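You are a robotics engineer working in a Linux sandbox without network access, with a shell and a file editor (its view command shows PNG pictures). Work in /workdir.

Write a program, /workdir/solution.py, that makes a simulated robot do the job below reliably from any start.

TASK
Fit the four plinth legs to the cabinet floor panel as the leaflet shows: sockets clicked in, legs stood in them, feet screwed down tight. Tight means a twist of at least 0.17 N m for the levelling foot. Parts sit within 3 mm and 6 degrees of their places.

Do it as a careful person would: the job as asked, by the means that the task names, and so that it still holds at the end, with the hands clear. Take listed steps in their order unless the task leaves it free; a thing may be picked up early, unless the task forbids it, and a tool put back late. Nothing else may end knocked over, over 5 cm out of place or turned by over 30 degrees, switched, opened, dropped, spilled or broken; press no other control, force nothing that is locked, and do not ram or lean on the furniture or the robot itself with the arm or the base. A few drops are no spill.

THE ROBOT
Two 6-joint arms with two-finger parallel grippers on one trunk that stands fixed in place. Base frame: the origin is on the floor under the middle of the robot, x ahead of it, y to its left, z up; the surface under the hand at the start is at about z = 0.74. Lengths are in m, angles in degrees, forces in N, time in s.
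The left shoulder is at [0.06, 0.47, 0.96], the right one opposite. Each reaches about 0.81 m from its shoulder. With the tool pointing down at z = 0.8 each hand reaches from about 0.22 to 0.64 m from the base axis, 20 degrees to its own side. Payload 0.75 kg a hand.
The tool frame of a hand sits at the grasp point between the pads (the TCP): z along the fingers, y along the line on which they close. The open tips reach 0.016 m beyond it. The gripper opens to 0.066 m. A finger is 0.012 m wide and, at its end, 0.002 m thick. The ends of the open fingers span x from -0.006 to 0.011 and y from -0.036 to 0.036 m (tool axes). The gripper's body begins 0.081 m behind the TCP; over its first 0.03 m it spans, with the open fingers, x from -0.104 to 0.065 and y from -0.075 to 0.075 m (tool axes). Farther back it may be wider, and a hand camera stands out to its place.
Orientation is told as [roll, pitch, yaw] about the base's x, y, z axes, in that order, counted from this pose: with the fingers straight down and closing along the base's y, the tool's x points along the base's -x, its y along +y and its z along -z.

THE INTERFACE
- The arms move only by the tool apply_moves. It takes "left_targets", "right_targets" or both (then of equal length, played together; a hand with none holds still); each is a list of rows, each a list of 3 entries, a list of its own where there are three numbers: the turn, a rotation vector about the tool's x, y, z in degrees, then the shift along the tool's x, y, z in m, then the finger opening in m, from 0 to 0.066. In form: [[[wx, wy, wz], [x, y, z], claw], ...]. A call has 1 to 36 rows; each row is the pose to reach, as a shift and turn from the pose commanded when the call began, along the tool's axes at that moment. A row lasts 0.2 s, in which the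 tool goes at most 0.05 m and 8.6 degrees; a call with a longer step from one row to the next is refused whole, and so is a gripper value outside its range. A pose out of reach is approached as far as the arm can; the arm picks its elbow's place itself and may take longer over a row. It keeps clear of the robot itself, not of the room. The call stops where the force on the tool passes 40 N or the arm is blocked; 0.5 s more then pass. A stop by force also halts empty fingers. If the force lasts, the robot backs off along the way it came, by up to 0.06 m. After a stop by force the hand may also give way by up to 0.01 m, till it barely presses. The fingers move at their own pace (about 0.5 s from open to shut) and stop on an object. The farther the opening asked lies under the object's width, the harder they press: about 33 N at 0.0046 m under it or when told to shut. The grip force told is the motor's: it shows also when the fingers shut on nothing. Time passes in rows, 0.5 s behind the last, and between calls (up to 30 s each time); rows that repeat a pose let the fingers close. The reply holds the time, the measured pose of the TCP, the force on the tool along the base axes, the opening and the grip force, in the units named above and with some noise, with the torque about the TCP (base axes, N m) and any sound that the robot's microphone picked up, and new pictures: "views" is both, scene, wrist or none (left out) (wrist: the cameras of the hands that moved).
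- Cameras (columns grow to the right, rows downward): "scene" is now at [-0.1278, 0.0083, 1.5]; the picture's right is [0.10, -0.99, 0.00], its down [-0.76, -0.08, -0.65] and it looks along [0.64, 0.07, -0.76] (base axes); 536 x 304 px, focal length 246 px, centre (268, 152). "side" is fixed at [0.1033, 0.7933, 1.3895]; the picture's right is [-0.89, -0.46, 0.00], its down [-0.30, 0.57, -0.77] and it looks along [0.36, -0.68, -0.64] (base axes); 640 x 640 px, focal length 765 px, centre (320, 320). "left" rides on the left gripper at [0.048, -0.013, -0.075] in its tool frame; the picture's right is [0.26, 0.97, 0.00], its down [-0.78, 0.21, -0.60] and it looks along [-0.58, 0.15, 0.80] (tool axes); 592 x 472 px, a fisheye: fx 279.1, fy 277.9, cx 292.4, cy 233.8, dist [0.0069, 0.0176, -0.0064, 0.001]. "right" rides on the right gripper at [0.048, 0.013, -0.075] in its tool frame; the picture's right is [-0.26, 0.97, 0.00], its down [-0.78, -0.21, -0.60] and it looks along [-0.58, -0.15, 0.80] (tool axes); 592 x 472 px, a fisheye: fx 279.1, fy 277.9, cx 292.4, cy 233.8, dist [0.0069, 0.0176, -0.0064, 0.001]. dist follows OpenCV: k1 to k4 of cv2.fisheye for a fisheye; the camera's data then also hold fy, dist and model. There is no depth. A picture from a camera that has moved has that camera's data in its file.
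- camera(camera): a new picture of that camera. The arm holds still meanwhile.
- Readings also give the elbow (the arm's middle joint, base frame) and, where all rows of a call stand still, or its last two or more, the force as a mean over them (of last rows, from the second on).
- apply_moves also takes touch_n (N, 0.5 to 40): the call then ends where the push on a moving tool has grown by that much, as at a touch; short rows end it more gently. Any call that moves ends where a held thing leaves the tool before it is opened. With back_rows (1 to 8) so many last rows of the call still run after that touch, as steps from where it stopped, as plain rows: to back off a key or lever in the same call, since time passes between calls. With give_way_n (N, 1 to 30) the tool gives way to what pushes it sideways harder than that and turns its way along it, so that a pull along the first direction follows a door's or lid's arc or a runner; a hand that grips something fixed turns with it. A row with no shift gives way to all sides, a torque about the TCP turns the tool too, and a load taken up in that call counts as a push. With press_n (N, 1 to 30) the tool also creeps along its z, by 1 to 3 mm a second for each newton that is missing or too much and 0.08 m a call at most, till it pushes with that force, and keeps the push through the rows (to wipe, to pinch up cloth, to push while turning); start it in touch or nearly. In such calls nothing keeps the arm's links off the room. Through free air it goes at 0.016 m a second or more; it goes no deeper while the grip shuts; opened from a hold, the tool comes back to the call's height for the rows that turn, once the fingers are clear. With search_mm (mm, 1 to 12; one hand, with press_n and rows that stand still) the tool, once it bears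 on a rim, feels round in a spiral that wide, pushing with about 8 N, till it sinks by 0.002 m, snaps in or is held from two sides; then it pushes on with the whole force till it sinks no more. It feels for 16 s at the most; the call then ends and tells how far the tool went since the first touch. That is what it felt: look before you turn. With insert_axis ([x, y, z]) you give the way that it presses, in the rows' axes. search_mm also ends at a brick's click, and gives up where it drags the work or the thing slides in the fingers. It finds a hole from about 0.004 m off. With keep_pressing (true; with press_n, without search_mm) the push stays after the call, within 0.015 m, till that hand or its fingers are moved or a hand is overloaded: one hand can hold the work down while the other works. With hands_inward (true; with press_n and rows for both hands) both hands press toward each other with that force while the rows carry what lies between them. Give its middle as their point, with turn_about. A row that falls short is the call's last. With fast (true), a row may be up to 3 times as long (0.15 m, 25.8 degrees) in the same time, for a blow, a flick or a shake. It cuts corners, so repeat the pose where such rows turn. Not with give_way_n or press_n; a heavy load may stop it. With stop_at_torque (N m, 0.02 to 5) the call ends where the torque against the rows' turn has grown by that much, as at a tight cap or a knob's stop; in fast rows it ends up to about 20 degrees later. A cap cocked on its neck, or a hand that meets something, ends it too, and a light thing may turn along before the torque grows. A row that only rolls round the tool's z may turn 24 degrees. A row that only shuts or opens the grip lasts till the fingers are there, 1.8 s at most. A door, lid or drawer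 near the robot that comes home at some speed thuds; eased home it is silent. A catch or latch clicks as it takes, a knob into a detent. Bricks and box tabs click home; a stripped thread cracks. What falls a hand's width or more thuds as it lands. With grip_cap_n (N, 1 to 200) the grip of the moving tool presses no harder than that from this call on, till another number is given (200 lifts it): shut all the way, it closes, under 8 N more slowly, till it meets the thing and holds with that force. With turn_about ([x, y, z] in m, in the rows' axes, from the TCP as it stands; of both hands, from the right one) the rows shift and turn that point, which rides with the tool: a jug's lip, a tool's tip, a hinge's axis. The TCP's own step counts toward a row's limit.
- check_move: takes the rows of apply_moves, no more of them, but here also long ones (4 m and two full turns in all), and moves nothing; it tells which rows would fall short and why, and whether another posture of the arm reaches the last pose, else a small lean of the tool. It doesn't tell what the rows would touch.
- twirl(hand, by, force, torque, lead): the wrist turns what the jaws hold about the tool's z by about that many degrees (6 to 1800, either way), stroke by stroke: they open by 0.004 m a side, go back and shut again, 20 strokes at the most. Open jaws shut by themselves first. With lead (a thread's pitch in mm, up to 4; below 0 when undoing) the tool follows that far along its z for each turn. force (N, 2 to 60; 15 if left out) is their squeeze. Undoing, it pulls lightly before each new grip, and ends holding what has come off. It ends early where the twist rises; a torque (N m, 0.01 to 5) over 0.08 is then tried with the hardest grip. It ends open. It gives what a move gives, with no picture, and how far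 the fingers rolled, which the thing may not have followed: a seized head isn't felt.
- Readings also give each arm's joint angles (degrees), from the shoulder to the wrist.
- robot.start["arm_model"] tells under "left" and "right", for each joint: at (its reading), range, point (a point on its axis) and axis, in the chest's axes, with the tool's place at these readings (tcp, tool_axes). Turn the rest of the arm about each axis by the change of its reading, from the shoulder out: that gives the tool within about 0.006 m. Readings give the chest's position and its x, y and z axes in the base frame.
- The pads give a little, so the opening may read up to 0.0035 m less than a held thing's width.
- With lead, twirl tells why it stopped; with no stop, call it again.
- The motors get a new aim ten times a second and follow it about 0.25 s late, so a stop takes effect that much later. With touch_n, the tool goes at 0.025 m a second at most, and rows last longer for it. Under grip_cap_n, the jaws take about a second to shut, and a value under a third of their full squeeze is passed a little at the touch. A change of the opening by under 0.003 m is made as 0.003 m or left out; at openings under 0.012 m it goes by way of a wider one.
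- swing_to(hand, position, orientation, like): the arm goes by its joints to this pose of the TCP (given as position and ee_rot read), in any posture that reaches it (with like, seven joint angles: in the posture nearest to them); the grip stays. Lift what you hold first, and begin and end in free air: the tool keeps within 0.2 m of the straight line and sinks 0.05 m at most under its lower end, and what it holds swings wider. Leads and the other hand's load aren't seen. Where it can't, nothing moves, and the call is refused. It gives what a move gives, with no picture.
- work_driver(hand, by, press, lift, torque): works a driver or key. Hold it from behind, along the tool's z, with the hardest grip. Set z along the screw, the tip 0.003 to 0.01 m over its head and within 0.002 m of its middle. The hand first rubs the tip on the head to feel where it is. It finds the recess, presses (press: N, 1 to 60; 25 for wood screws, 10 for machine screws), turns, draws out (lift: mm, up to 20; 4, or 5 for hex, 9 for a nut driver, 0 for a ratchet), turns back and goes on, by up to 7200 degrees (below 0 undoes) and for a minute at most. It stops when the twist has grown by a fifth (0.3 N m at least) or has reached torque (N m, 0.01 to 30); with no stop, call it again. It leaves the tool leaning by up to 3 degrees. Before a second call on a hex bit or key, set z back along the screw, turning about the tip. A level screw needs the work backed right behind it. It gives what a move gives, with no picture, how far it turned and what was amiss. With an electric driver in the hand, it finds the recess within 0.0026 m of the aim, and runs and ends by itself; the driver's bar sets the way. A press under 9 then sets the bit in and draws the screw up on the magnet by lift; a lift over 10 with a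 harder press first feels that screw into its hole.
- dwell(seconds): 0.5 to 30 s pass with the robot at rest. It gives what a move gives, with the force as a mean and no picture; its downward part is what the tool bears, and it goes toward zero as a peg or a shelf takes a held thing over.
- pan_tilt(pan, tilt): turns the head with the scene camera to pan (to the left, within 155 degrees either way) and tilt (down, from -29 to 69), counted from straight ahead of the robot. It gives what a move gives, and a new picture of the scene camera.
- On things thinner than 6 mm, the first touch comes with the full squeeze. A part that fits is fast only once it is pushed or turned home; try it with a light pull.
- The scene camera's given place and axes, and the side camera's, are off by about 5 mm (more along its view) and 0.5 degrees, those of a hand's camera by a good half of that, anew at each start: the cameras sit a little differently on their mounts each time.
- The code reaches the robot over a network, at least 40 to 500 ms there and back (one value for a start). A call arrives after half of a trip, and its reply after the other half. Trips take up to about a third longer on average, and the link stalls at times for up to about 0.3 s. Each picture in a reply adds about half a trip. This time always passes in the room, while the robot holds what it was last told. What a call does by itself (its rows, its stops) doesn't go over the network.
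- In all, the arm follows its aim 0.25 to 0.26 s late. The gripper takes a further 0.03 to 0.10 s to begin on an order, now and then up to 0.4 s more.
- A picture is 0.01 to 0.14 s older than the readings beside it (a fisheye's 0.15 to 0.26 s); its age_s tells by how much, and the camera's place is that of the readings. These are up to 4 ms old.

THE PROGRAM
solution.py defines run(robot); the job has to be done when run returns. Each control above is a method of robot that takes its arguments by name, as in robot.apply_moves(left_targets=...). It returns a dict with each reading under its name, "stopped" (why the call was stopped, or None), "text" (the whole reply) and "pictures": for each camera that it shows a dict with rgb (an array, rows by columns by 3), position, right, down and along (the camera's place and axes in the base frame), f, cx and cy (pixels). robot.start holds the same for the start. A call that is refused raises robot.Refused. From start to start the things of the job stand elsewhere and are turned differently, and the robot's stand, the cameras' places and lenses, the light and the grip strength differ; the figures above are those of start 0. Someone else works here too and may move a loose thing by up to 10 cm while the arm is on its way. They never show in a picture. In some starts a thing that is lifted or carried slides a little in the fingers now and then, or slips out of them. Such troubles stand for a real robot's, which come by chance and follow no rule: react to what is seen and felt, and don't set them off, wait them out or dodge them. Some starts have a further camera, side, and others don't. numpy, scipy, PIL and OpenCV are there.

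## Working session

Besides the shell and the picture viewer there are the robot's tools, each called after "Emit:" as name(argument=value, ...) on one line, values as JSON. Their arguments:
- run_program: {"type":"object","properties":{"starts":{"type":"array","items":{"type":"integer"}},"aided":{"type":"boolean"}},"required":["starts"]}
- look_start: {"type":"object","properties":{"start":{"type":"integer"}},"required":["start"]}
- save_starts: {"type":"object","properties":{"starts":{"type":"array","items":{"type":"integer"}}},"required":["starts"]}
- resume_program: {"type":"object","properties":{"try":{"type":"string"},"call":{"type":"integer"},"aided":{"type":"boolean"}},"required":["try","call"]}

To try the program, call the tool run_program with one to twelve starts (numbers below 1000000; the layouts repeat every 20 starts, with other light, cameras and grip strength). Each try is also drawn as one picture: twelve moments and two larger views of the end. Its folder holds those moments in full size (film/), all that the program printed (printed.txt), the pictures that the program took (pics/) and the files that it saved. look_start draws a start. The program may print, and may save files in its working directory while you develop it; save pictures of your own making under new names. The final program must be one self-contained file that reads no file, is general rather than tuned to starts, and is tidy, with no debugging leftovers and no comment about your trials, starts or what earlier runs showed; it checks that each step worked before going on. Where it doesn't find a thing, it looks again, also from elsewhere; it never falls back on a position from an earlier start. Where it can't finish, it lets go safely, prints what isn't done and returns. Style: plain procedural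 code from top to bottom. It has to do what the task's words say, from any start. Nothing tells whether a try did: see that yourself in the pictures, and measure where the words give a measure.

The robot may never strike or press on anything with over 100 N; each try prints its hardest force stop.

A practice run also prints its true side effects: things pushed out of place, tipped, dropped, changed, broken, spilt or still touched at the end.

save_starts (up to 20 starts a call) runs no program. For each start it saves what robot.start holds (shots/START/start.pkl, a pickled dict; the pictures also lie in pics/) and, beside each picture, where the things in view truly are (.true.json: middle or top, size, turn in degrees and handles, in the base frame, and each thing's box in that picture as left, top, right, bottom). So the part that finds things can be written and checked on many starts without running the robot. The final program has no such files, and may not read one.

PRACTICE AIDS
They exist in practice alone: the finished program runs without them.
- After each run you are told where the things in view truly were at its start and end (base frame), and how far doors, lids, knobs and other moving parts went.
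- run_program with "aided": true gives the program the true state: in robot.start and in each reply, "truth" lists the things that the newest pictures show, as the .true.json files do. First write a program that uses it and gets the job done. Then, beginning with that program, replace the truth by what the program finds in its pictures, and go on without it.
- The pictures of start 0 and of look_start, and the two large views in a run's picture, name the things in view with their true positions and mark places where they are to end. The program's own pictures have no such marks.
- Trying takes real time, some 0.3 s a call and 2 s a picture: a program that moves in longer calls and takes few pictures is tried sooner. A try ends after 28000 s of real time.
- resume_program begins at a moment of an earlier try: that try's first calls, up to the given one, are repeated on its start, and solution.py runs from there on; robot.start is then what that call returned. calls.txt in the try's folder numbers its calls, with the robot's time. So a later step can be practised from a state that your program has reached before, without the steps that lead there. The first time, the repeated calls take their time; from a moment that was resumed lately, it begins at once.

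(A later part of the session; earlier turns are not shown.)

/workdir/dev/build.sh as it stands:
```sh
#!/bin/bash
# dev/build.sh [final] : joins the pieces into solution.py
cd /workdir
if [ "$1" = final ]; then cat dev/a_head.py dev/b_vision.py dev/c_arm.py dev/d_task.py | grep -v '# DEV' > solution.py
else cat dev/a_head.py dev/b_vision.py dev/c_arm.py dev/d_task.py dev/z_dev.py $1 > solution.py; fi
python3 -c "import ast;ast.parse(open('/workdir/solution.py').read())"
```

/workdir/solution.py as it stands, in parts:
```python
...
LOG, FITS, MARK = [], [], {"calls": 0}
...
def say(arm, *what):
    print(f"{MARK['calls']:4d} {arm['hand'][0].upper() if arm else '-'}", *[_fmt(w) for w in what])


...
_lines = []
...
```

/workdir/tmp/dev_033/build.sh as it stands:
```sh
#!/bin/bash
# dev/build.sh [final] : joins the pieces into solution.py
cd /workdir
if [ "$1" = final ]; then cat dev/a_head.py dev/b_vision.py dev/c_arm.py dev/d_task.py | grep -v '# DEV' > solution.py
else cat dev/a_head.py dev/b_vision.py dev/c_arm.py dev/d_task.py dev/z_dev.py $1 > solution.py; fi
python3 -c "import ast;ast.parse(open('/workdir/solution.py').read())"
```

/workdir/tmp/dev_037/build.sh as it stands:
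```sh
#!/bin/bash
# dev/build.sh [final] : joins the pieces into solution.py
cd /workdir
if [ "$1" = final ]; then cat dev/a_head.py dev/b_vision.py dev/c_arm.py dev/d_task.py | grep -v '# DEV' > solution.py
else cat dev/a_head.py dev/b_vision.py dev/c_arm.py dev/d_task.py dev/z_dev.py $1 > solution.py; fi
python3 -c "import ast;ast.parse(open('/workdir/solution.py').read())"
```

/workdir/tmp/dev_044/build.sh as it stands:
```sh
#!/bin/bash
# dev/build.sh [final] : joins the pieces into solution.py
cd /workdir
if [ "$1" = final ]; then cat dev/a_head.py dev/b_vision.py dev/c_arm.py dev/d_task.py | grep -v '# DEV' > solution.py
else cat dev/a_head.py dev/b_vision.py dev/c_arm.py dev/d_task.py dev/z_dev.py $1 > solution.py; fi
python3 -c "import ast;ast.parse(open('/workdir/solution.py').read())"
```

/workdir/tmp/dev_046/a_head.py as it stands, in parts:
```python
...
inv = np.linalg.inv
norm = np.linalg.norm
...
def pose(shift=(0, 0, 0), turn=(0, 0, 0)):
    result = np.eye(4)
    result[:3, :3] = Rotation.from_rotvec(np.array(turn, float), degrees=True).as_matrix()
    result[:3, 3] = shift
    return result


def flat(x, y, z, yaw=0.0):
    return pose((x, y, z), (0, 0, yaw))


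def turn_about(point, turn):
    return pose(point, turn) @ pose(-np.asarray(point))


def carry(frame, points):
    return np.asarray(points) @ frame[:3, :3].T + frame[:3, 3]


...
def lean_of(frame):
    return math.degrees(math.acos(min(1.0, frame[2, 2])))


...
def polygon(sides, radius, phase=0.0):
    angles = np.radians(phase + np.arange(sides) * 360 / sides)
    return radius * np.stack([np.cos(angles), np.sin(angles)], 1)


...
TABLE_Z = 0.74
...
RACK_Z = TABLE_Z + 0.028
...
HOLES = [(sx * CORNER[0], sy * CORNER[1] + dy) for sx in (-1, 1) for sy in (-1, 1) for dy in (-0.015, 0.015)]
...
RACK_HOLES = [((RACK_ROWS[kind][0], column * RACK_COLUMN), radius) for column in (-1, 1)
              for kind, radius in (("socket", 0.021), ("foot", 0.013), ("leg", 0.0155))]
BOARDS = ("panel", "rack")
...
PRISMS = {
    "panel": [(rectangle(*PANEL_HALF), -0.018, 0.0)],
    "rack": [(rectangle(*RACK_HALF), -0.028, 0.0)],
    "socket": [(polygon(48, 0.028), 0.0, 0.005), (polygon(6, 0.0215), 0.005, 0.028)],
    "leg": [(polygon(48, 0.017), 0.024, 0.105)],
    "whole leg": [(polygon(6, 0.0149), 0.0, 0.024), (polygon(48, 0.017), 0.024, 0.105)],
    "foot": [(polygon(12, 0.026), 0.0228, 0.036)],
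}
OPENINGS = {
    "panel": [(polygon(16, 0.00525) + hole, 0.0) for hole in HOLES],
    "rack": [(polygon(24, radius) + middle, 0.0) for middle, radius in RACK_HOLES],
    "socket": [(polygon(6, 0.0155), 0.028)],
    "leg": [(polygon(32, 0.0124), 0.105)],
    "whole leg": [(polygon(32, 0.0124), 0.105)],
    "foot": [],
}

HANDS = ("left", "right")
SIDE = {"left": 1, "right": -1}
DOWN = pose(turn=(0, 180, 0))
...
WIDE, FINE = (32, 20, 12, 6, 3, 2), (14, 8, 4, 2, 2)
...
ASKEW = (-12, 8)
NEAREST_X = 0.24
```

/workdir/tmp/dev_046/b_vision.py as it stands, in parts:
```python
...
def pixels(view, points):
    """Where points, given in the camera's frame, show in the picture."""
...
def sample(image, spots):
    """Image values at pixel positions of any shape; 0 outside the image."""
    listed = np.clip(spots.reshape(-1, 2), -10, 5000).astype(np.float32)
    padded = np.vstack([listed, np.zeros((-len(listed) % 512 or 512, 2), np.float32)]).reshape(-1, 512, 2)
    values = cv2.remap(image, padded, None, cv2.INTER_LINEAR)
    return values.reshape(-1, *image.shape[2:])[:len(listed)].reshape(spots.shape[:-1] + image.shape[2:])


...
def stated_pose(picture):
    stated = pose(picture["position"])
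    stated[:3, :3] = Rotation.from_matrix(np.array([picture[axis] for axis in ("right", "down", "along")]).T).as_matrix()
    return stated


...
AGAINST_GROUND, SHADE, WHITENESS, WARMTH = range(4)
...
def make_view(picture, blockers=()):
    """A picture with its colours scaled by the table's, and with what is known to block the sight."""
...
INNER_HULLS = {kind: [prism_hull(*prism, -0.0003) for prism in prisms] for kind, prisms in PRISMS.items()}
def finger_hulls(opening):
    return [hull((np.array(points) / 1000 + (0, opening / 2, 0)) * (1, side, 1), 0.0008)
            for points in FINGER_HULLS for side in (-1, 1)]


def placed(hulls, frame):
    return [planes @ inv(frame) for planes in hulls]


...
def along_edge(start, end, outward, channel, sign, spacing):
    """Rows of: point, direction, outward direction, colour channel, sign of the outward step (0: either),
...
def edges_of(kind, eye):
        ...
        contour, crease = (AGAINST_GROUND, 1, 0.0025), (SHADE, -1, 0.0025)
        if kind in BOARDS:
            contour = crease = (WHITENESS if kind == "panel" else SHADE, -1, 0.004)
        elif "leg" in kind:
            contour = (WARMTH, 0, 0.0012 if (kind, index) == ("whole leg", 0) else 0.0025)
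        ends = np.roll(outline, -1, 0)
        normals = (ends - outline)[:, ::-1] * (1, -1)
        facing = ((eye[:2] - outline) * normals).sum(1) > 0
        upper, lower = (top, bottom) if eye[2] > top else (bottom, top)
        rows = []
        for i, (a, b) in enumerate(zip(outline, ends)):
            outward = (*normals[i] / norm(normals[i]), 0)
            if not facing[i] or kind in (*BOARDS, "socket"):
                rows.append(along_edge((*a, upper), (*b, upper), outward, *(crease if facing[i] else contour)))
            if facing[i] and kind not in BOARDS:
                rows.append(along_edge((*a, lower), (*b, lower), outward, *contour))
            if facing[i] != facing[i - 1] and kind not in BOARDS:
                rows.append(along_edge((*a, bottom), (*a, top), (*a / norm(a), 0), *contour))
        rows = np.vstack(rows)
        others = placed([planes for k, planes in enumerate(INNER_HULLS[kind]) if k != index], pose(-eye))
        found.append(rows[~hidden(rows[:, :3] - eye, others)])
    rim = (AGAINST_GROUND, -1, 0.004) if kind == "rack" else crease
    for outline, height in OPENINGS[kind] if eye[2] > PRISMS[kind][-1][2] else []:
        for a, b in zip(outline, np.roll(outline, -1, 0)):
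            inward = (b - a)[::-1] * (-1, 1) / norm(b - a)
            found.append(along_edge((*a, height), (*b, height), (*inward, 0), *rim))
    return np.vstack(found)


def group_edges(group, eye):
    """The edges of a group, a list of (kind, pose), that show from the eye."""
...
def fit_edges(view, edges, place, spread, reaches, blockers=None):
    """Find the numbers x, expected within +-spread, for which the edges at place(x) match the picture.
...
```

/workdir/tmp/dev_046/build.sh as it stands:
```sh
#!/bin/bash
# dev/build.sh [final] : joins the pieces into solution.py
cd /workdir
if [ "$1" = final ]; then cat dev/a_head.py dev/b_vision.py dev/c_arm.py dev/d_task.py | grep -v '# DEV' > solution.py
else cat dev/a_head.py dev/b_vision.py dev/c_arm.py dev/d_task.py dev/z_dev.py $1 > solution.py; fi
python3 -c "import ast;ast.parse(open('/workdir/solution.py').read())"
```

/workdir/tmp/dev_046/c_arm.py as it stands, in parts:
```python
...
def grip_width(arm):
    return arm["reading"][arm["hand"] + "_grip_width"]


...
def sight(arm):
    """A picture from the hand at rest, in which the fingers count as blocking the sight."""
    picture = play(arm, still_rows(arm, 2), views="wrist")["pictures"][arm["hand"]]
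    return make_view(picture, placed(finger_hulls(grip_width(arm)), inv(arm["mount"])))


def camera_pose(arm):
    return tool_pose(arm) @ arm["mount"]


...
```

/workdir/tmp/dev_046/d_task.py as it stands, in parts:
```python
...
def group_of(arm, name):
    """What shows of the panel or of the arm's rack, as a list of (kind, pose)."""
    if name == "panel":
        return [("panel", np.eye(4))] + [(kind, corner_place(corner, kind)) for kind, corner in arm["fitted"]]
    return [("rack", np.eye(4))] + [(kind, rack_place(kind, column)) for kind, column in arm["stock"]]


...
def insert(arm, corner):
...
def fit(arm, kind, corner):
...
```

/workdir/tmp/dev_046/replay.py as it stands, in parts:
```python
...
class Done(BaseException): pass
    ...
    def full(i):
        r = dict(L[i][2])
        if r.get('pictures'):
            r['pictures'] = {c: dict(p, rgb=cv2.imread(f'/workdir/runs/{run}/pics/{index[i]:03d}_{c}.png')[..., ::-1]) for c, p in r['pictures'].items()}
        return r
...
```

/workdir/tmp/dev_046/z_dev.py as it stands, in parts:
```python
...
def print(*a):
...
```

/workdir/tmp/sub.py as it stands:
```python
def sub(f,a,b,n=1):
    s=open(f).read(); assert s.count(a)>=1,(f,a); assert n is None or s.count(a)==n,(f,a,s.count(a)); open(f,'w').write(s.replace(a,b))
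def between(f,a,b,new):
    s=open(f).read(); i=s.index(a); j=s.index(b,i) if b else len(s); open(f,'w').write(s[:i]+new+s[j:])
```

View /workdir/tmp/m.png

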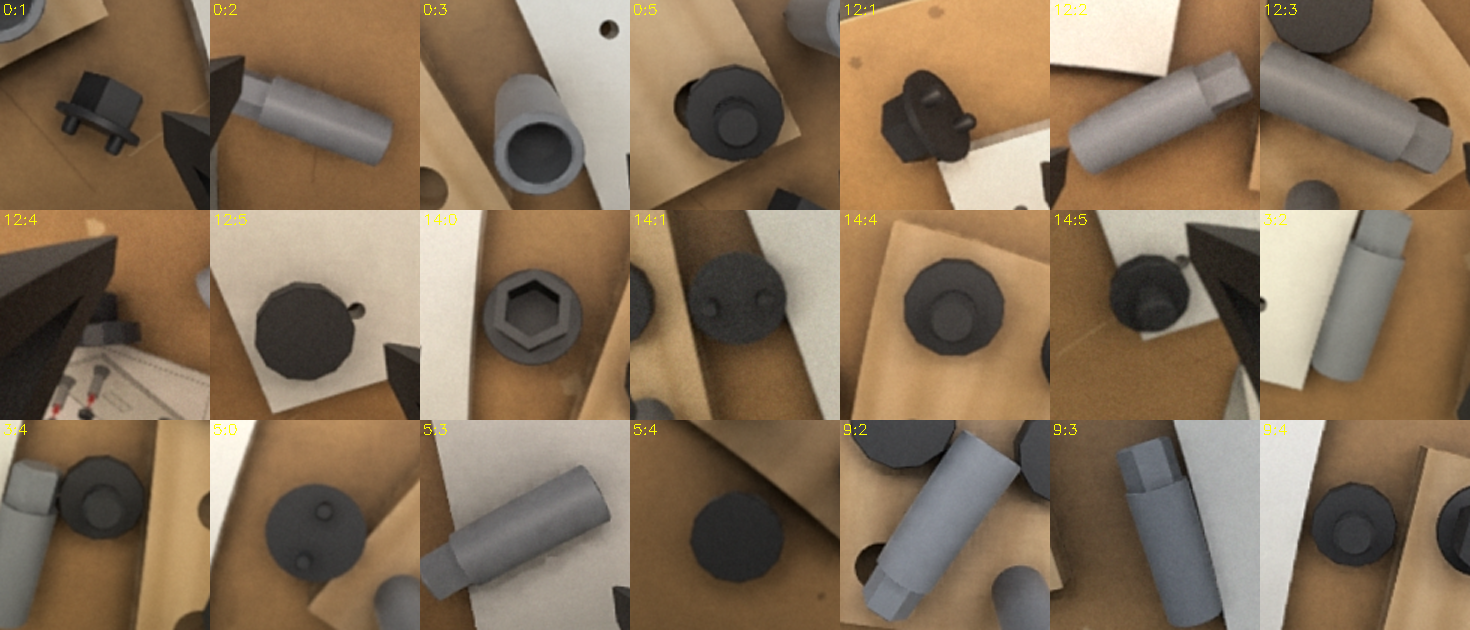

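```bash
cd /workdir && python3 - <<'EOF'
import pickle,numpy as np
np.set_printoptions(precision=3,suppress=True)
L=pickle.load(open('runs/046_start106/log.pkl','rb'))
m=L[0][2]['arm_model']['left']
for k in m: print(k,np.array(m[k]).round(3).tolist())
T=open('runs/045_start0/trace.txt').read()
i=T.index("'text'"); print(T[max(0,i-200):i+60])
for i in (3,60,105): print(L[i][0],L[i][2]['left_joint angles'],L[i][2]['right_joint angles'])
EOF
cat > tmp/v_scene.py <<'EOF'
import pickle,glob,numpy as np,cv2,sys
tiles=[]
for s,i in ((0,2),(12,4),(9,3),(14,4)):
    e=pickle.load(open(f'runs/045_start{s}/data.pkl','rb'))[i]
    tiles.append(cv2.resize(e['after']['rgb'][50:250,70:470],None,fx=1.8,fy=1.8,interpolation=cv2.INTER_CUBIC))
cv2.imwrite('tmp/m.png',np.vstack([np.hstack(tiles[:2]),np.hstack(tiles[2:])])[...,::-1])
EOF
python3 tmp/v_scene.py
```

```text
at [30.92, 2.99, 0.0, 97.01, 0.02, 81.14, 30.65]
range [[-175.0, 175.0], [-104.0, 70.0], [0.0, 0.0], [2.0, 178.0], [-175.0, 175.0], [-105.0, 126.0], [-175.0, 175.0]]
point [[0.06, 0.47, -0.048], [0.06, 0.47, 0.0], [0.06, 0.47, 0.0], [0.124, 0.431, 0.296], [0.293, 0.33, 0.262], [0.378, 0.28, 0.244], [0.376, 0.281, 0.14]]
axis [[0.0, 0.0, -1.0], [0.514, 0.858, 0.0], [0.0, 0.0, 0.0], [0.514, 0.858, 0.0], [-0.845, 0.506, 0.174], [0.514, 0.858, -0.0], [0.017, -0.01, 1.0]]Traceback (most recent call last):
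  File "<stdin>", line 5, in <module>
numpy._core._exceptions._UFuncOutputCastingError: Cannot cast ufunc 'multiply' output from dtype('float64') to dtype('bool') with casting rule 'same_kind'
```

View /workdir/tmp/m.png

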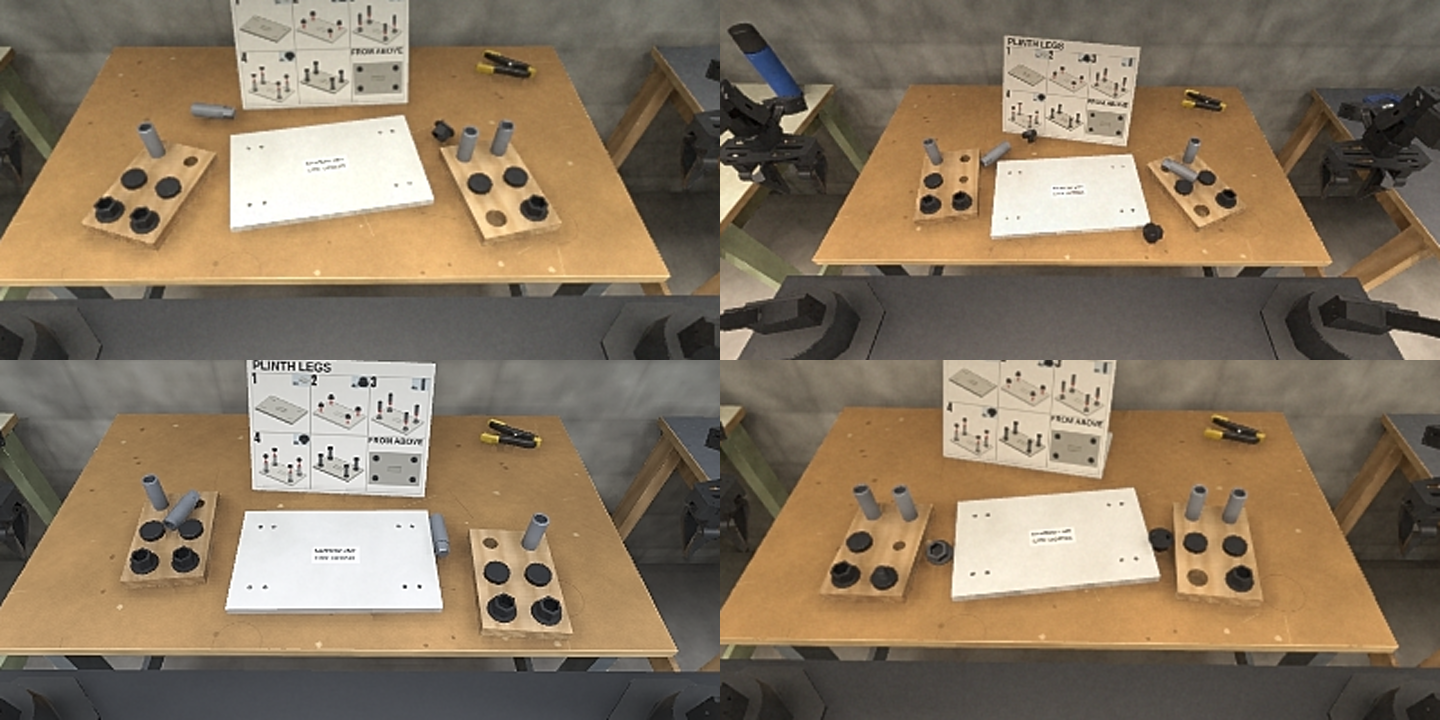

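```bash
cd /workdir && python3 - <<'EOF'
import pickle,numpy as np
L=pickle.load(open('runs/046_start106/log.pkl','rb'))
m=L[0][2]['arm_model']['left']
print(list(m), m['tcp'], m['tool_axes'])
T=open('runs/045_start0/trace.txt').read()
i=T.index("'text'"); print(T[max(0,i-200):i+60])
for i in (3,60,105): print(L[i][0],L[i][2]['left_joint angles'],L[i][2]['right_joint angles'])
EOF
```

```text
['at', 'range', 'point', 'axis', 'slides', 'tcp', 'tool_axes'] [0.3745, 0.2816, 0.0447] [[-0.9999, 0.0037, 0.0165], [0.0039, 0.9999, 0.0098], [-0.0164, 0.0099, -0.9998]]
> 0.33
  37 R cal 1.00
  37 R cal [-0.0 -0.2 -0.0 0.0 3.3 0.2 -1.3] <519.0 67.2 yaw 10.3> 0.35
  40 R cal 1.00
  40 R cal [-0.0 -0.2 0.0 0.0 3.3 0.1 -1.3] <519.0 67.4 yaw 10.3> 0.49
{'stopped': None, 'text': 'left hand would fall short: row 3 (row 3: joint 5 a
pan_tilt [-8.7, -26.8, 0.0, 123.6, 0.7, 83.3, -8.7] [-8.9, -27.7, 0.0, 124.8, 1.2, 82.9, -9.2]
apply_moves [12.3, 27.5, 0.0, 94.4, -0.5, 57.5, 19.3] [-7.9, -27.4, 0.0, 123.6, -3.2, 83.1, -5.0]
apply_moves [-8.6, -28.0, 0.0, 124.4, -0.6, 82.9, -8.5] [49.8, 40.2, 0.0, 73.1, -3.3, 66.2, 63.9]
```

```bash
cd /workdir && cat > tmp/e51.py <<'EOF'
import sys; sys.path.insert(0,'/workdir/tmp')
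from sub import *
A,B,C,D='dev/a_head.py','dev/b_vision.py','dev/c_arm.py','dev/d_task.py'
between(A,'''    "leg": [(polygon(48, 0.017), 0.024, 0.105)],''','HANDS = ','''    "leg": [(polygon(48, 0.017), 0.024, 0.105)],
    "foot": [(polygon(12, 0.026), 0.0228, 0.036)],
}
PRISMS["whole socket"] = [(polygon(8, 0.0048) + (0, y), -0.011, 0.0) for y in (-0.015, 0.015)] + PRISMS["socket"]
PRISMS["whole leg"] = [(polygon(6, 0.0149), 0.0, 0.024)] + PRISMS["leg"]
PRISMS["whole foot"] = [(polygon(24, 0.0118), 0.0, 0.0228)] + PRISMS["foot"]
OPENINGS = {
    "panel": [(polygon(16, 0.00525) + hole, 0.0) for hole in HOLES],
    "rack": [(polygon(24, radius) + middle, 0.0) for middle, radius in RACK_HOLES],
    "socket": [(polygon(6, 0.0155), 0.028)],
    "leg": [(polygon(32, 0.0124), 0.105)],
    "foot": [],
}

''')
sub(A,'''NEAREST_X = 0.24''','''NEAREST_X = 0.24

# For a fallen part: the ways it comes to rest, as lean and spin.
RESTS = {"socket": ((0, 0), (24, 0), (111, 30), (111, 90), (111, 150), (180, 0)),
         "leg": ((0, 0), (90, 0), (180, 0)),
         "foot": ((0, 0), (55, 15), (90, 15), (180, 0))}''')
between(B,'''        upper, lower = (top, bottom) if eye''','''        rows = np.vstack(rows)
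        others''','''        rows = []
        for i, (a, b) in enumerate(zip(outline, ends)):
            outward = (*normals[i] / norm(normals[i]), 0)
            for z, shows in ((top, eye[2] > top), (bottom, eye[2] < bottom)):
                if facing[i] != shows and (shows or kind not in BOARDS):
                    rows.append(along_edge((*a, z), (*b, z), outward, *contour))
                elif facing[i] and shows and kind in (*BOARDS, "socket"):
                    rows.append(along_edge((*a, z), (*b, z), outward, *crease))
            if facing[i] != facing[i - 1] and kind not in BOARDS:
                rows.append(along_edge((*a, bottom), (*a, top), (*a - outline.mean(0), 0), *contour))
''')
sub(B,'''(*a - outline.mean(0), 0), *contour))''','''(*normals[i] / norm(normals[i]), 0), *contour))''') if False else None
sub(B,'''                rows.append(along_edge((*a, bottom), (*a, top), (*a - outline.mean(0), 0), *contour))''','''                spoke = a - outline.mean(0)
                rows.append(along_edge((*a, bottom), (*a, top), (*spoke / norm(spoke), 0), *contour))''')
sub(B,'for outline, height in OPENINGS[kind] if','for outline, height in OPENINGS[kind.split()[-1]] if')
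EOF
python3 tmp/e51.py && cat > dev/e_loose.py <<'EOF'


# ---------------------------------------------------------------- finding a fallen part

def known_things(arm):
    return [(kind, arm[name] @ frame) for name in BOARDS for kind, frame in group_of(arm, name)]


def ground(things, points):
    """How high the table and these things stand under each point."""
    heights = np.full(len(points), TABLE_Z)
    for kind, frame in things:
        across = np.abs(carry(inv(frame), points)[:, :2])
        for outline, _, top in PRISMS[kind]:
            half = outline.max(0) + 0.002
            within = (across < half).all(1) if kind in BOARDS else norm(across, axis=1) < half[0]
            heights[within] = np.maximum(heights[within], frame[2, 3] + top)
    return heights


def middle_of(kind, part):
    prisms = PRISMS["whole " + kind]
    return carry(part, (0, 0, (prisms[0][1] + prisms[-1][2]) / 2))


def at_rest(arm, kind, spot, heading, lean, spin):
    """A part that lies on the table or on a board, with its middle over the spot."""
    turned = flat(0, 0, 0, heading) @ pose(turn=(0, lean, 0)) @ flat(0, 0, 0, spin)
    corners = [(x, y, z) for outline, *ends in PRISMS["whole " + kind] for x, y in outline for z in ends]
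    floor = ground([(name, arm[name]) for name in BOARDS], [spot])[0]
    return pose((*(spot - middle_of(kind, turned))[:2], floor - carry(turned, corners)[:, 2].min())) @ turned


def new_spots(before, after):
    """Where something dark or grey has come to lie between two pictures of the head camera, the largest first."""
    cell = 0.003
    grid = np.moveaxis(np.mgrid[0.2:0.8:cell, -0.7:0.7:cell, 0:1], 0, -1)[:, :, 0] + (0, 0, RACK_Z)
    first, second = (sample(make_view(picture)["image"][..., AGAINST_GROUND].copy(),
                            pixels(picture, carry(inv(stated_pose(picture)), grid))) for picture in (before, after))
    darker = cv2.blur(first - second, (3, 3)) > 0.25 * first + 0.08
    count, labels = cv2.connectedComponents(cv2.morphologyEx(darker.astype(np.uint8), cv2.MORPH_OPEN, np.ones((4, 4))))
    patches = sorted((grid[labels == label] for label in range(1, count)), key=len, reverse=True)
    return [patch.mean(0) for patch in patches if len(patch) * cell ** 2 > 0.0004]


def sight_among(arm):
    """The camera's pose and its view, in which the known things count as blocking the sight."""
    view, camera = sight(arm), camera_pose(arm)
    hulls = [planes for kind, frame in known_things(arm) for planes in placed(INNER_HULLS[kind], inv(camera) @ frame)]
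    return camera, dict(view, blockers=view["blockers"] + hulls)


def fit_loose(kind, guess, sights, reaches):
    """Fit a part to one sight after another. Returns how well it fits them and its pose."""
    merit = matched = shown = 0
    for camera, view in sights:
        def moved(x):
            return pose(x[:3]) @ turn_about(middle_of(kind, guess), x[3:]) @ guess

        x, count, share = fit_edges(view, lambda eye: group_edges([("whole " + kind, np.eye(4))], eye),
                                    lambda x: inv(camera) @ moved(x), (0.008, 0.008, 0.003, 3, 3, 12), reaches)
        matched, shown = matched + count, shown + (count / share if share else 16)
        guess = moved(x) if share > 0.5 else guess
    return 2 * matched - shown, matched / shown, guess


def pose_of_loose(arm, kind, spot, sights):
    for used, reaches in ((sights[:1], WIDE), (sights, FINE)):
        fits = [fit_loose(kind, at_rest(arm, kind, spot, heading, *rest), used, reaches)
                for rest in RESTS[kind] for heading in range(0, 360, 30 if rest[0] % 180 else 80)]
        _, share, part = max(fits, key=lambda fit: fit[0])
        spot = middle_of(kind, part)
    say(arm, " loose", kind, part, share, [(round(f[0]), round(lean_of(f[2]))) for f in sorted(fits, key=lambda f: -f[0])[:6]])  # DEV
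    return part if share > 0.6 else None
EOF
sed -i 's#dev/c_arm.py dev/d_task.py#dev/c_arm.py dev/d_task.py dev/e_loose.py#g' dev/build.sh && dev/build.sh && cat > tmp/t_loose.py <<'EOF'
import pickle,glob,numpy as np,cv2,sys,time
sys.path.insert(0,'/workdir')
import solution as S
S.MARK['replay']=1; S._print=lambda *a:None
tiles=[]
for f in sorted(glob.glob('runs/045_start*/data.pkl')):
    for i,e in enumerate(pickle.load(open(f,'rb'))):
        sp=S.new_spots(e['before'],e['after'])
        name=f[14:16].strip('/')+':'+str(i)
        if not e['views']:
            if sp: print(name,e['kind'],'no views',np.round(sp,3)[:,:2].tolist(),[t['centre'] for t in e['truth']])
            continue
        t=e['truth'][0]; sights=[]
        for v in e['views']:
            arm=dict(v['arm'],reading=v['reading'],stock=v['stock'])
            S.sight=lambda arm:S.make_view(v['picture'],S.placed(S.finger_hulls(S.grip_width(arm)),S.inv(arm['mount'])))
            sights.append(S.sight_among(arm))
        if not sp: print(name,'NO SPOT'); continue
        t0=time.time(); part=S.pose_of_loose(arm,e['kind'],sp[0],sights)
        print(name,len(sp),((sp[0]-t['centre'])*1e3).round(),'true',t['tilt'],'err',None if part is None else ((S.middle_of(e['kind'],part)-t['centre'])*1e3).round(),S._lines[-1].split('lean')[-1],round(time.time()-t0))
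EOF
python3 tmp/t_loose.py
```

```text
0:1 1 [16. 13.  4.] true 111 err [-3. 12. -1.]  111.6> 1.00 [(132, 112), (132, 112), (95, 111), (95, 111), (91, 111), (89, 111)] 6
0:2 1 [-2. 13. 11.] true 90 err [-7. -4.  1.]  88.7> 0.94 [(231, 89), (227, 89), (128, 101), (96, 101), (-163, 0), (-167, 0)] 2
0:3 2 [  8.  15. -24.] true 0 err [-6. 11.  2.]  0.2> 0.83 [(170, 0), (166, 0), (166, 1), (158, 0), (158, 0), (79, 178)] 2
0:5 1 [ 36.   7. -18.] true 180 err None  90.0> 0.29 [(-27, 90), (-31, 55), (-32, 55), (-32, 55), (-32, 180), (-32, 180)] 2
12:1 1 [-1. 13.  4.] true 111 err [ 4.  3. -2.]  111.4> 0.98 [(153, 111), (153, 111), (122, 111), (120, 111), (111, 111), (111, 111)] 5
12:2 1 [-17.  -1.  11.] true 90 err [-6. -9.  2.]  92.8> 0.76 [(138, 93), (126, 93), (45, 93), (-9, 92), (-50, 0), (-54, 0)] 2
12:3 1 [ -7.  -4. -17.] true 90 err [2. 3. 1.]  88.9> 0.81 [(189, 89), (188, 89), (92, 97), (57, 91), (-62, 178), (-62, 178)] 2
12:4 1 [ 2. 12. 10.] true 55 err [ -4. -11.  -2.]  54.1> 0.85 [(47, 54), (28, 54), (27, 90), (17, 56), (14, 62), (5, 92)] 2
12:5 1 [21.  8. -9.] true 0 err [ 3.  5. 21.]  178.4> 0.99 [(143, 178), (143, 178), (143, 178), (143, 178), (140, 0), (140, 0)] 2
14:0 1 [ 4. -1.  9.] true 24 err [ 3. -4. -6.]  176.1> 0.90 [(84, 176), (80, 178), (78, 175), (77, 1), (77, 0), (77, 1)] 6
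14:1 1 [ 0. -1.  9.] true 180 err [ 11. -13.  10.]  7.1> 0.72 [(58, 7), (56, 31), (54, 178), (52, 179), (48, 179), (46, 178)] 5
14:4 1 [ 21.  12. -18.] true 180 err [ 1. -5.  0.]  178.8> 1.00 [(140, 179), (140, 179), (137, 179), (137, 179), (119, 179), (35, 51)] 2
14:5 1 [ 9. -1. -9.] true 180 err [  8. -15.  -3.]  176.1> 1.00 [(109, 176), (109, 176), (108, 176), (108, 176), (108, 176), (91, 3)] 2
3:2 1 [-13.   6.  11.] true 90 err None    0 L  loose leg <524.5 272.8 740.0 yaw 80.0> 0.16 [(-86, 0), (-90, 0), (-96, 90), (-100, 90), (-118, 90), (-141, 0)] 2
3:3 leg no views [[0.792, -0.234]] [[0.84, -0.238, 0.757]]
3:4 1 [-17.   3.   9.] true 180 err [11. 18.  1.]  177.2> 0.76 [(72, 177), (72, 177), (72, 177), (64, 178), (64, 178), (60, 51)] 2
5:0 1 [4. 7. 6.] true 173 err [ 1. -1. -1.]  173.4> 0.93 [(89, 173), (88, 176), (88, 175), (87, 175), (87, 175), (85, 4)] 5
5:3 1 [12. 18. -7.] true 90 err [-1.  4. -1.]  90.4> 0.93 [(248, 90), (246, 90), (93, 97), (91, 96), (-150, 0), (-163, 0)] 2
5:4 1 [5. 3. 9.] true 0 err [ 0.  1. -1.]  0.9> 0.96 [(130, 1), (130, 2), (130, 1), (130, 2), (126, 2), (96, 43)] 2
9:2 1 [ -2.  16. -17.] true 90 err [-2.  5.  1.]  88.5> 0.93 [(258, 88), (255, 88), (86, 95), (56, 98), (-52, 0), (-64, 0)] 2
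9:3 1 [-67.  13.  11.] true 90 err [-88.  -1.   5.]  93.1> 0.64 [(52, 93), (28, 93), (8, 1), (0, 1), (-8, 1), (-16, 1)] 2
9:4 1 [-17.   2.   9.] true 180 err [-0.  4.  0.]  178.3> 0.94 [(122, 178), (122, 179), (122, 178), (120, 178), (120, 178), (54, 50)] 2
```

```bash
cd /workdir && cat > tmp/v_loose.py <<'EOF'
import pickle,glob,numpy as np,cv2,sys,time
sys.path.insert(0,'/workdir')
import solution as S
rows=[]
for s,i in ((9,3),(3,2),(0,5)):
    e=pickle.load(open(f'runs/045_start{s}/data.pkl','rb'))[i]; t=e['truth'][0]
    p=e['after']; px=S.pixels(p,S.carry(S.inv(S.stated_pose(p)),np.array([t['centre']])))[0].astype(int)
    crop=lambda im:cv2.resize(im[px[1]-35:px[1]+35,px[0]-35:px[0]+35],(300,300),interpolation=cv2.INTER_CUBIC)
    tiles=[crop(e['before']['rgb']),crop(p['rgb'])]+[cv2.resize(v['picture']['rgb'],(376,300)) for v in e['views']]
    rows.append(np.hstack(tiles)); print(e['truth'])
cv2.imwrite('tmp/m.png',np.vstack(rows)[...,::-1])
EOF
python3 tmp/v_loose.py
```

```text
[{'name': 'plinth leg', 'centre': [0.53, -0.186, 0.757], 'size': [0.034, 0.034, 0.105], 'yaw': -88.0, 'tilt': 90, 'foot_top_z': [0.737, 0.777]}]
[{'name': 'plinth leg', 'centre': [0.537, 0.267, 0.757], 'size': [0.034, 0.034, 0.105], 'yaw': 86.0, 'tilt': 90, 'foot_top_z': [0.738, 0.776]}]
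[{'name': 'levelling foot', 'centre': [0.546, -0.234, 0.786], 'size': [0.052, 0.052, 0.037], 'yaw': -46.0, 'tilt': 180, 'foot_top_z': [0.768, 0.805]}]
```

View /workdir/tmp/m.png

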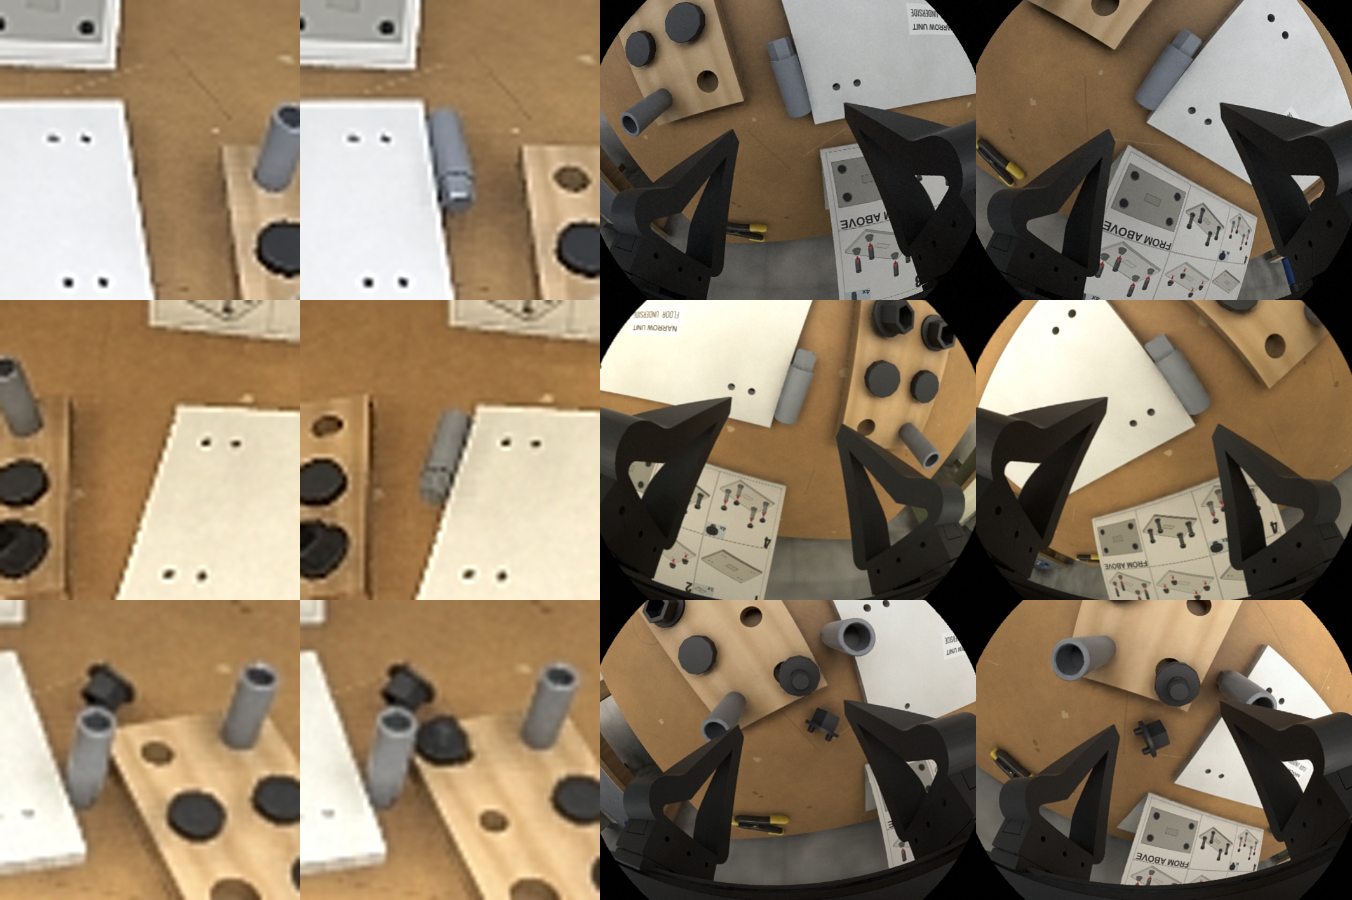

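```bash
cd /workdir && python3 - <<'EOF'
import pickle,numpy as np,cv2,sys
import solution as S
e=pickle.load(open('runs/045_start9/data.pkl','rb'))[3]
print(S.new_spots(e['before'],e['after']), e['truth'][0]['centre'], e['panel'][:3,3])
p=e['after']; print(p['position'],p['along'],p['f'],p['cx'],p['cy'],p['rgb'].shape)
print(S.pixels(p,S.carry(S.inv(S.stated_pose(p)),np.array([e['truth'][0]['centre'],S.new_spots(e['before'],e['after'])[0]]))))
a,b=(S.make_view(q)['image'][...,0] for q in (e['before'],e['after']))
px=S.pixels(p,S.carry(S.inv(S.stated_pose(p)),np.array([e['truth'][0]['centre']])))[0].astype(int)
np.set_printoptions(linewidth=200,precision=1)
print((a-b)[px[1]-15:px[1]+18:3,px[0]-9:px[0]+10:2])
EOF
```

```text
[array([ 0.46, -0.17,  0.77])] [0.53, -0.186, 0.757] [0.46 0.04 0.76]
[-0.13 -0.    1.5 ] [ 0.64 -0.   -0.77] 249.2 268.0 152.0 (304, 536, 3)
[[314.35 145.58]
 [313.56 156.95]]
[[ 0.   0.   0.  -0.   0.   0.   0.   0.   0.   0. ]
 [ 0.   0.   0.   0.   0.   0.   0.   0.  -0.   0. ]
 [ 0.   0.   0.2  0.4  0.4  0.3  0.1  0.   0.   0. ]
 [ 0.   0.1  0.3  0.3  0.3  0.4  0.3  0.1  0.1  0. ]
 [ 0.1  0.1  0.3  0.3  0.3  0.4  0.3  0.2  0.1  0.1]
 [ 0.1  0.1  0.3  0.4  0.3  0.3  0.3  0.2  0.1  0.1]
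 [ 0.   0.1  0.2  0.3  0.3  0.3  0.4  0.4  0.2  0.1]
 [ 0.   0.1  0.1  0.4  0.2  0.3  0.3  0.5  0.2  0.2]
 [ 0.   0.1  0.1  0.5  0.5  0.3  0.3  0.4  0.2  0.2]
 [ 0.   0.1  0.1  0.4  0.6  0.7  0.7  0.4  0.2  0.2]
 [-0.   0.   0.   0.   0.3  0.3  0.2  0.2  0.2  0.2]]
```

```bash
cd /workdir && cat > tmp/e52.py <<'EOF'
import sys; sys.path.insert(0,'/workdir/tmp')
from sub import *
E='dev/e_loose.py'
sub(E,'> 0.25 * first + 0.08','> 0.14 * first + 0.05')
between(E,'def pose_of_loose',None,'''def pose_of_loose(arm, kind, spot, sights):
    """How a part lies that is near the spot; None if none shows there."""
    spots = [spot + (x, y, 0) for x, y in ((0, 0), *polygon(5, 0.022, 180))]
    for used, reaches, step in ((sights[:1], WIDE[1:], 60), (sights, FINE, 30)):
        fits = [fit_loose(kind, at_rest(arm, kind, start, heading, lean, spin), used, reaches) for start in spots
                for lean, spin in RESTS[kind] for heading in range(0, 360, step if lean % 180 else 3 * step + 10)]
        _, share, part = max(fits, key=lambda fit: fit[0])
        spots = [middle_of(kind, part)]
    say(arm, " loose", kind, part, share, [(round(f[0]), round(lean_of(f[2]))) for f in sorted(fits, key=lambda f: -f[0])[:6]])  # DEV
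    return part if share > 0.6 else None
''')
EOF
python3 tmp/e52.py && dev/build.sh && python3 tmp/t_loose.py | cut -c1-150
```

```text
0:1 1 [12. 14.  4.] true 111 err [-3. 12. -1.]  111.6> 1.00 [(132, 112), (132, 112), (95, 111), (95, 111), (90, 111), (89, 111)] 9
0:2 1 [ 5. 13. 11.] true 90 err [-7. -4.  1.]  88.7> 0.94 [(231, 89), (231, 89), (128, 101), (94, 101), (-164, 0), (-168, 90)] 3
0:3 1 [ 44.   4. -24.] true 0 err None    0 R  loose leg <527.8 -173.7 740.0 yaw -60.0> 0.41 [(-49, 0), (-58, 0), (-60, 0), (-66, 90), (-69, 0), (-77,
0:5 1 [ 36.   7. -18.] true 180 err [-7. 11.  3.]  176.6> 0.83 [(92, 177), (92, 177), (69, 179), (69, 179), (54, 50), (38, 48)] 3
12:1 1 [-1. 14.  4.] true 111 err [ 4.  3. -2.]  111.4> 0.99 [(155, 111), (153, 111), (122, 111), (120, 111), (111, 111), (109, 111)] 9
12:2 1 [-14.   7.  11.] true 90 err [-6. -9.  2.]  92.8> 0.76 [(140, 93), (126, 93), (59, 93), (-10, 92), (-102, 180), (-102, 180)] 3
12:3 1 [  5.  -4. -17.] true 90 err [2. 3. 1.]  88.9> 0.82 [(193, 89), (190, 89), (84, 97), (57, 91), (-58, 178), (-58, 178)] 3
12:4 2 [-1.  9. 10.] true 55 err [ -4. -11.  -2.]  54.1> 0.85 [(47, 54), (44, 54), (30, 88), (27, 62), (26, 59), (23, 88)] 3
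12:5 1 [20.  8. -9.] true 0 err [ 3.  5. 21.]  178.4> 0.99 [(143, 178), (143, 178), (143, 178), (140, 0), (140, 0), (140, 0)] 3
14:0 1 [2. 3. 9.] true 24 err [ 3. -4. -7.]  176.5> 0.90 [(84, 176), (82, 176), (76, 178), (75, 1), (68, 25), (66, 3)] 9
14:1 1 [-6. -2.  9.] true 180 err [  9. -18.  10.]  30.8> 0.71 [(60, 31), (54, 179), (53, 5), (50, 22), (50, 179), (50, 179)] 8
14:4 1 [ 21.  12. -18.] true 180 err [ 1. -5.  0.]  178.8> 1.00 [(140, 179), (137, 179), (137, 179), (119, 179), (37, 51), (12, 53)] 3
14:5 1 [ 9. -1. -9.] true 180 err [  7. -16. -24.]  2.0> 0.93 [(116, 2), (116, 2), (108, 176), (108, 176), (107, 176), (107, 176)] 3
3:0 socket no views [[0.435, 0.391]] []
3:2 1 [-12.   7.  11.] true 90 err [12. 18.  4.]  92.0> 0.89 [(224, 92), (84, 92), (-39, 0), (-40, 0), (-49, 0), (-49, 180)] 3
3:3 leg no views [[0.788, -0.231]] [[0.84, -0.238, 0.757]]
3:4 1 [-18.   3.   9.] true 180 err [11. 18.  1.]  177.7> 0.78 [(75, 178), (72, 177), (72, 177), (72, 177), (62, 51), (61, 51)] 3
5:0 1 [-3.  4.  6.] true 173 err [ 1. -1. -1.]  173.9> 0.93 [(89, 174), (87, 175), (86, 26), (85, 175), (83, 174), (79, 4)] 8
5:3 1 [ 7. 14. -7.] true 90 err [-1.  4. -1.]  90.4> 0.92 [(246, 90), (246, 90), (94, 97), (92, 96), (-142, 90), (-151, 0)] 3
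5:4 1 [3. 0. 9.] true 0 err [ 0.  1. -1.]  0.9> 0.96 [(130, 1), (130, 1), (128, 2), (124, 2), (96, 43), (85, 44)] 3
9:2 1 [ -0.  14. -17.] true 90 err [-2.  5.  1.]  88.5> 0.93 [(257, 88), (256, 88), (86, 95), (66, 98), (-67, 0), (-71, 0)] 3Traceback (most recent call last):
  File "/workdir/tmp/t_loose.py", line 19, in <module>
    t0=time.time(); part=S.pose_of_loose(arm,e['kind'],sp[0],sights)
                         ~~~~~~~~~~~~~~~^^^^^^^^^^^^^^^^^^^^^^^^^^^^
  File "/workdir/solution.py", line 1263, in pose_of_loose
    say(arm, " loose", kind, part, share, [(round(f[0]), round(lean_of(f[2]))) for f in sorted(fits, key=lambda f: -f[0])[:6]])  # DEV
                                                               ~~~~~~~^^^^^^
  File "/workdir/solution.py", line 50, in lean_of
    return math.degrees(math.acos(min(1.0, frame[2, 2])))
                        ~~~~~~~~~^^^^^^^^^^^^^^^^^^^^^^^
ValueError: math domain error
```

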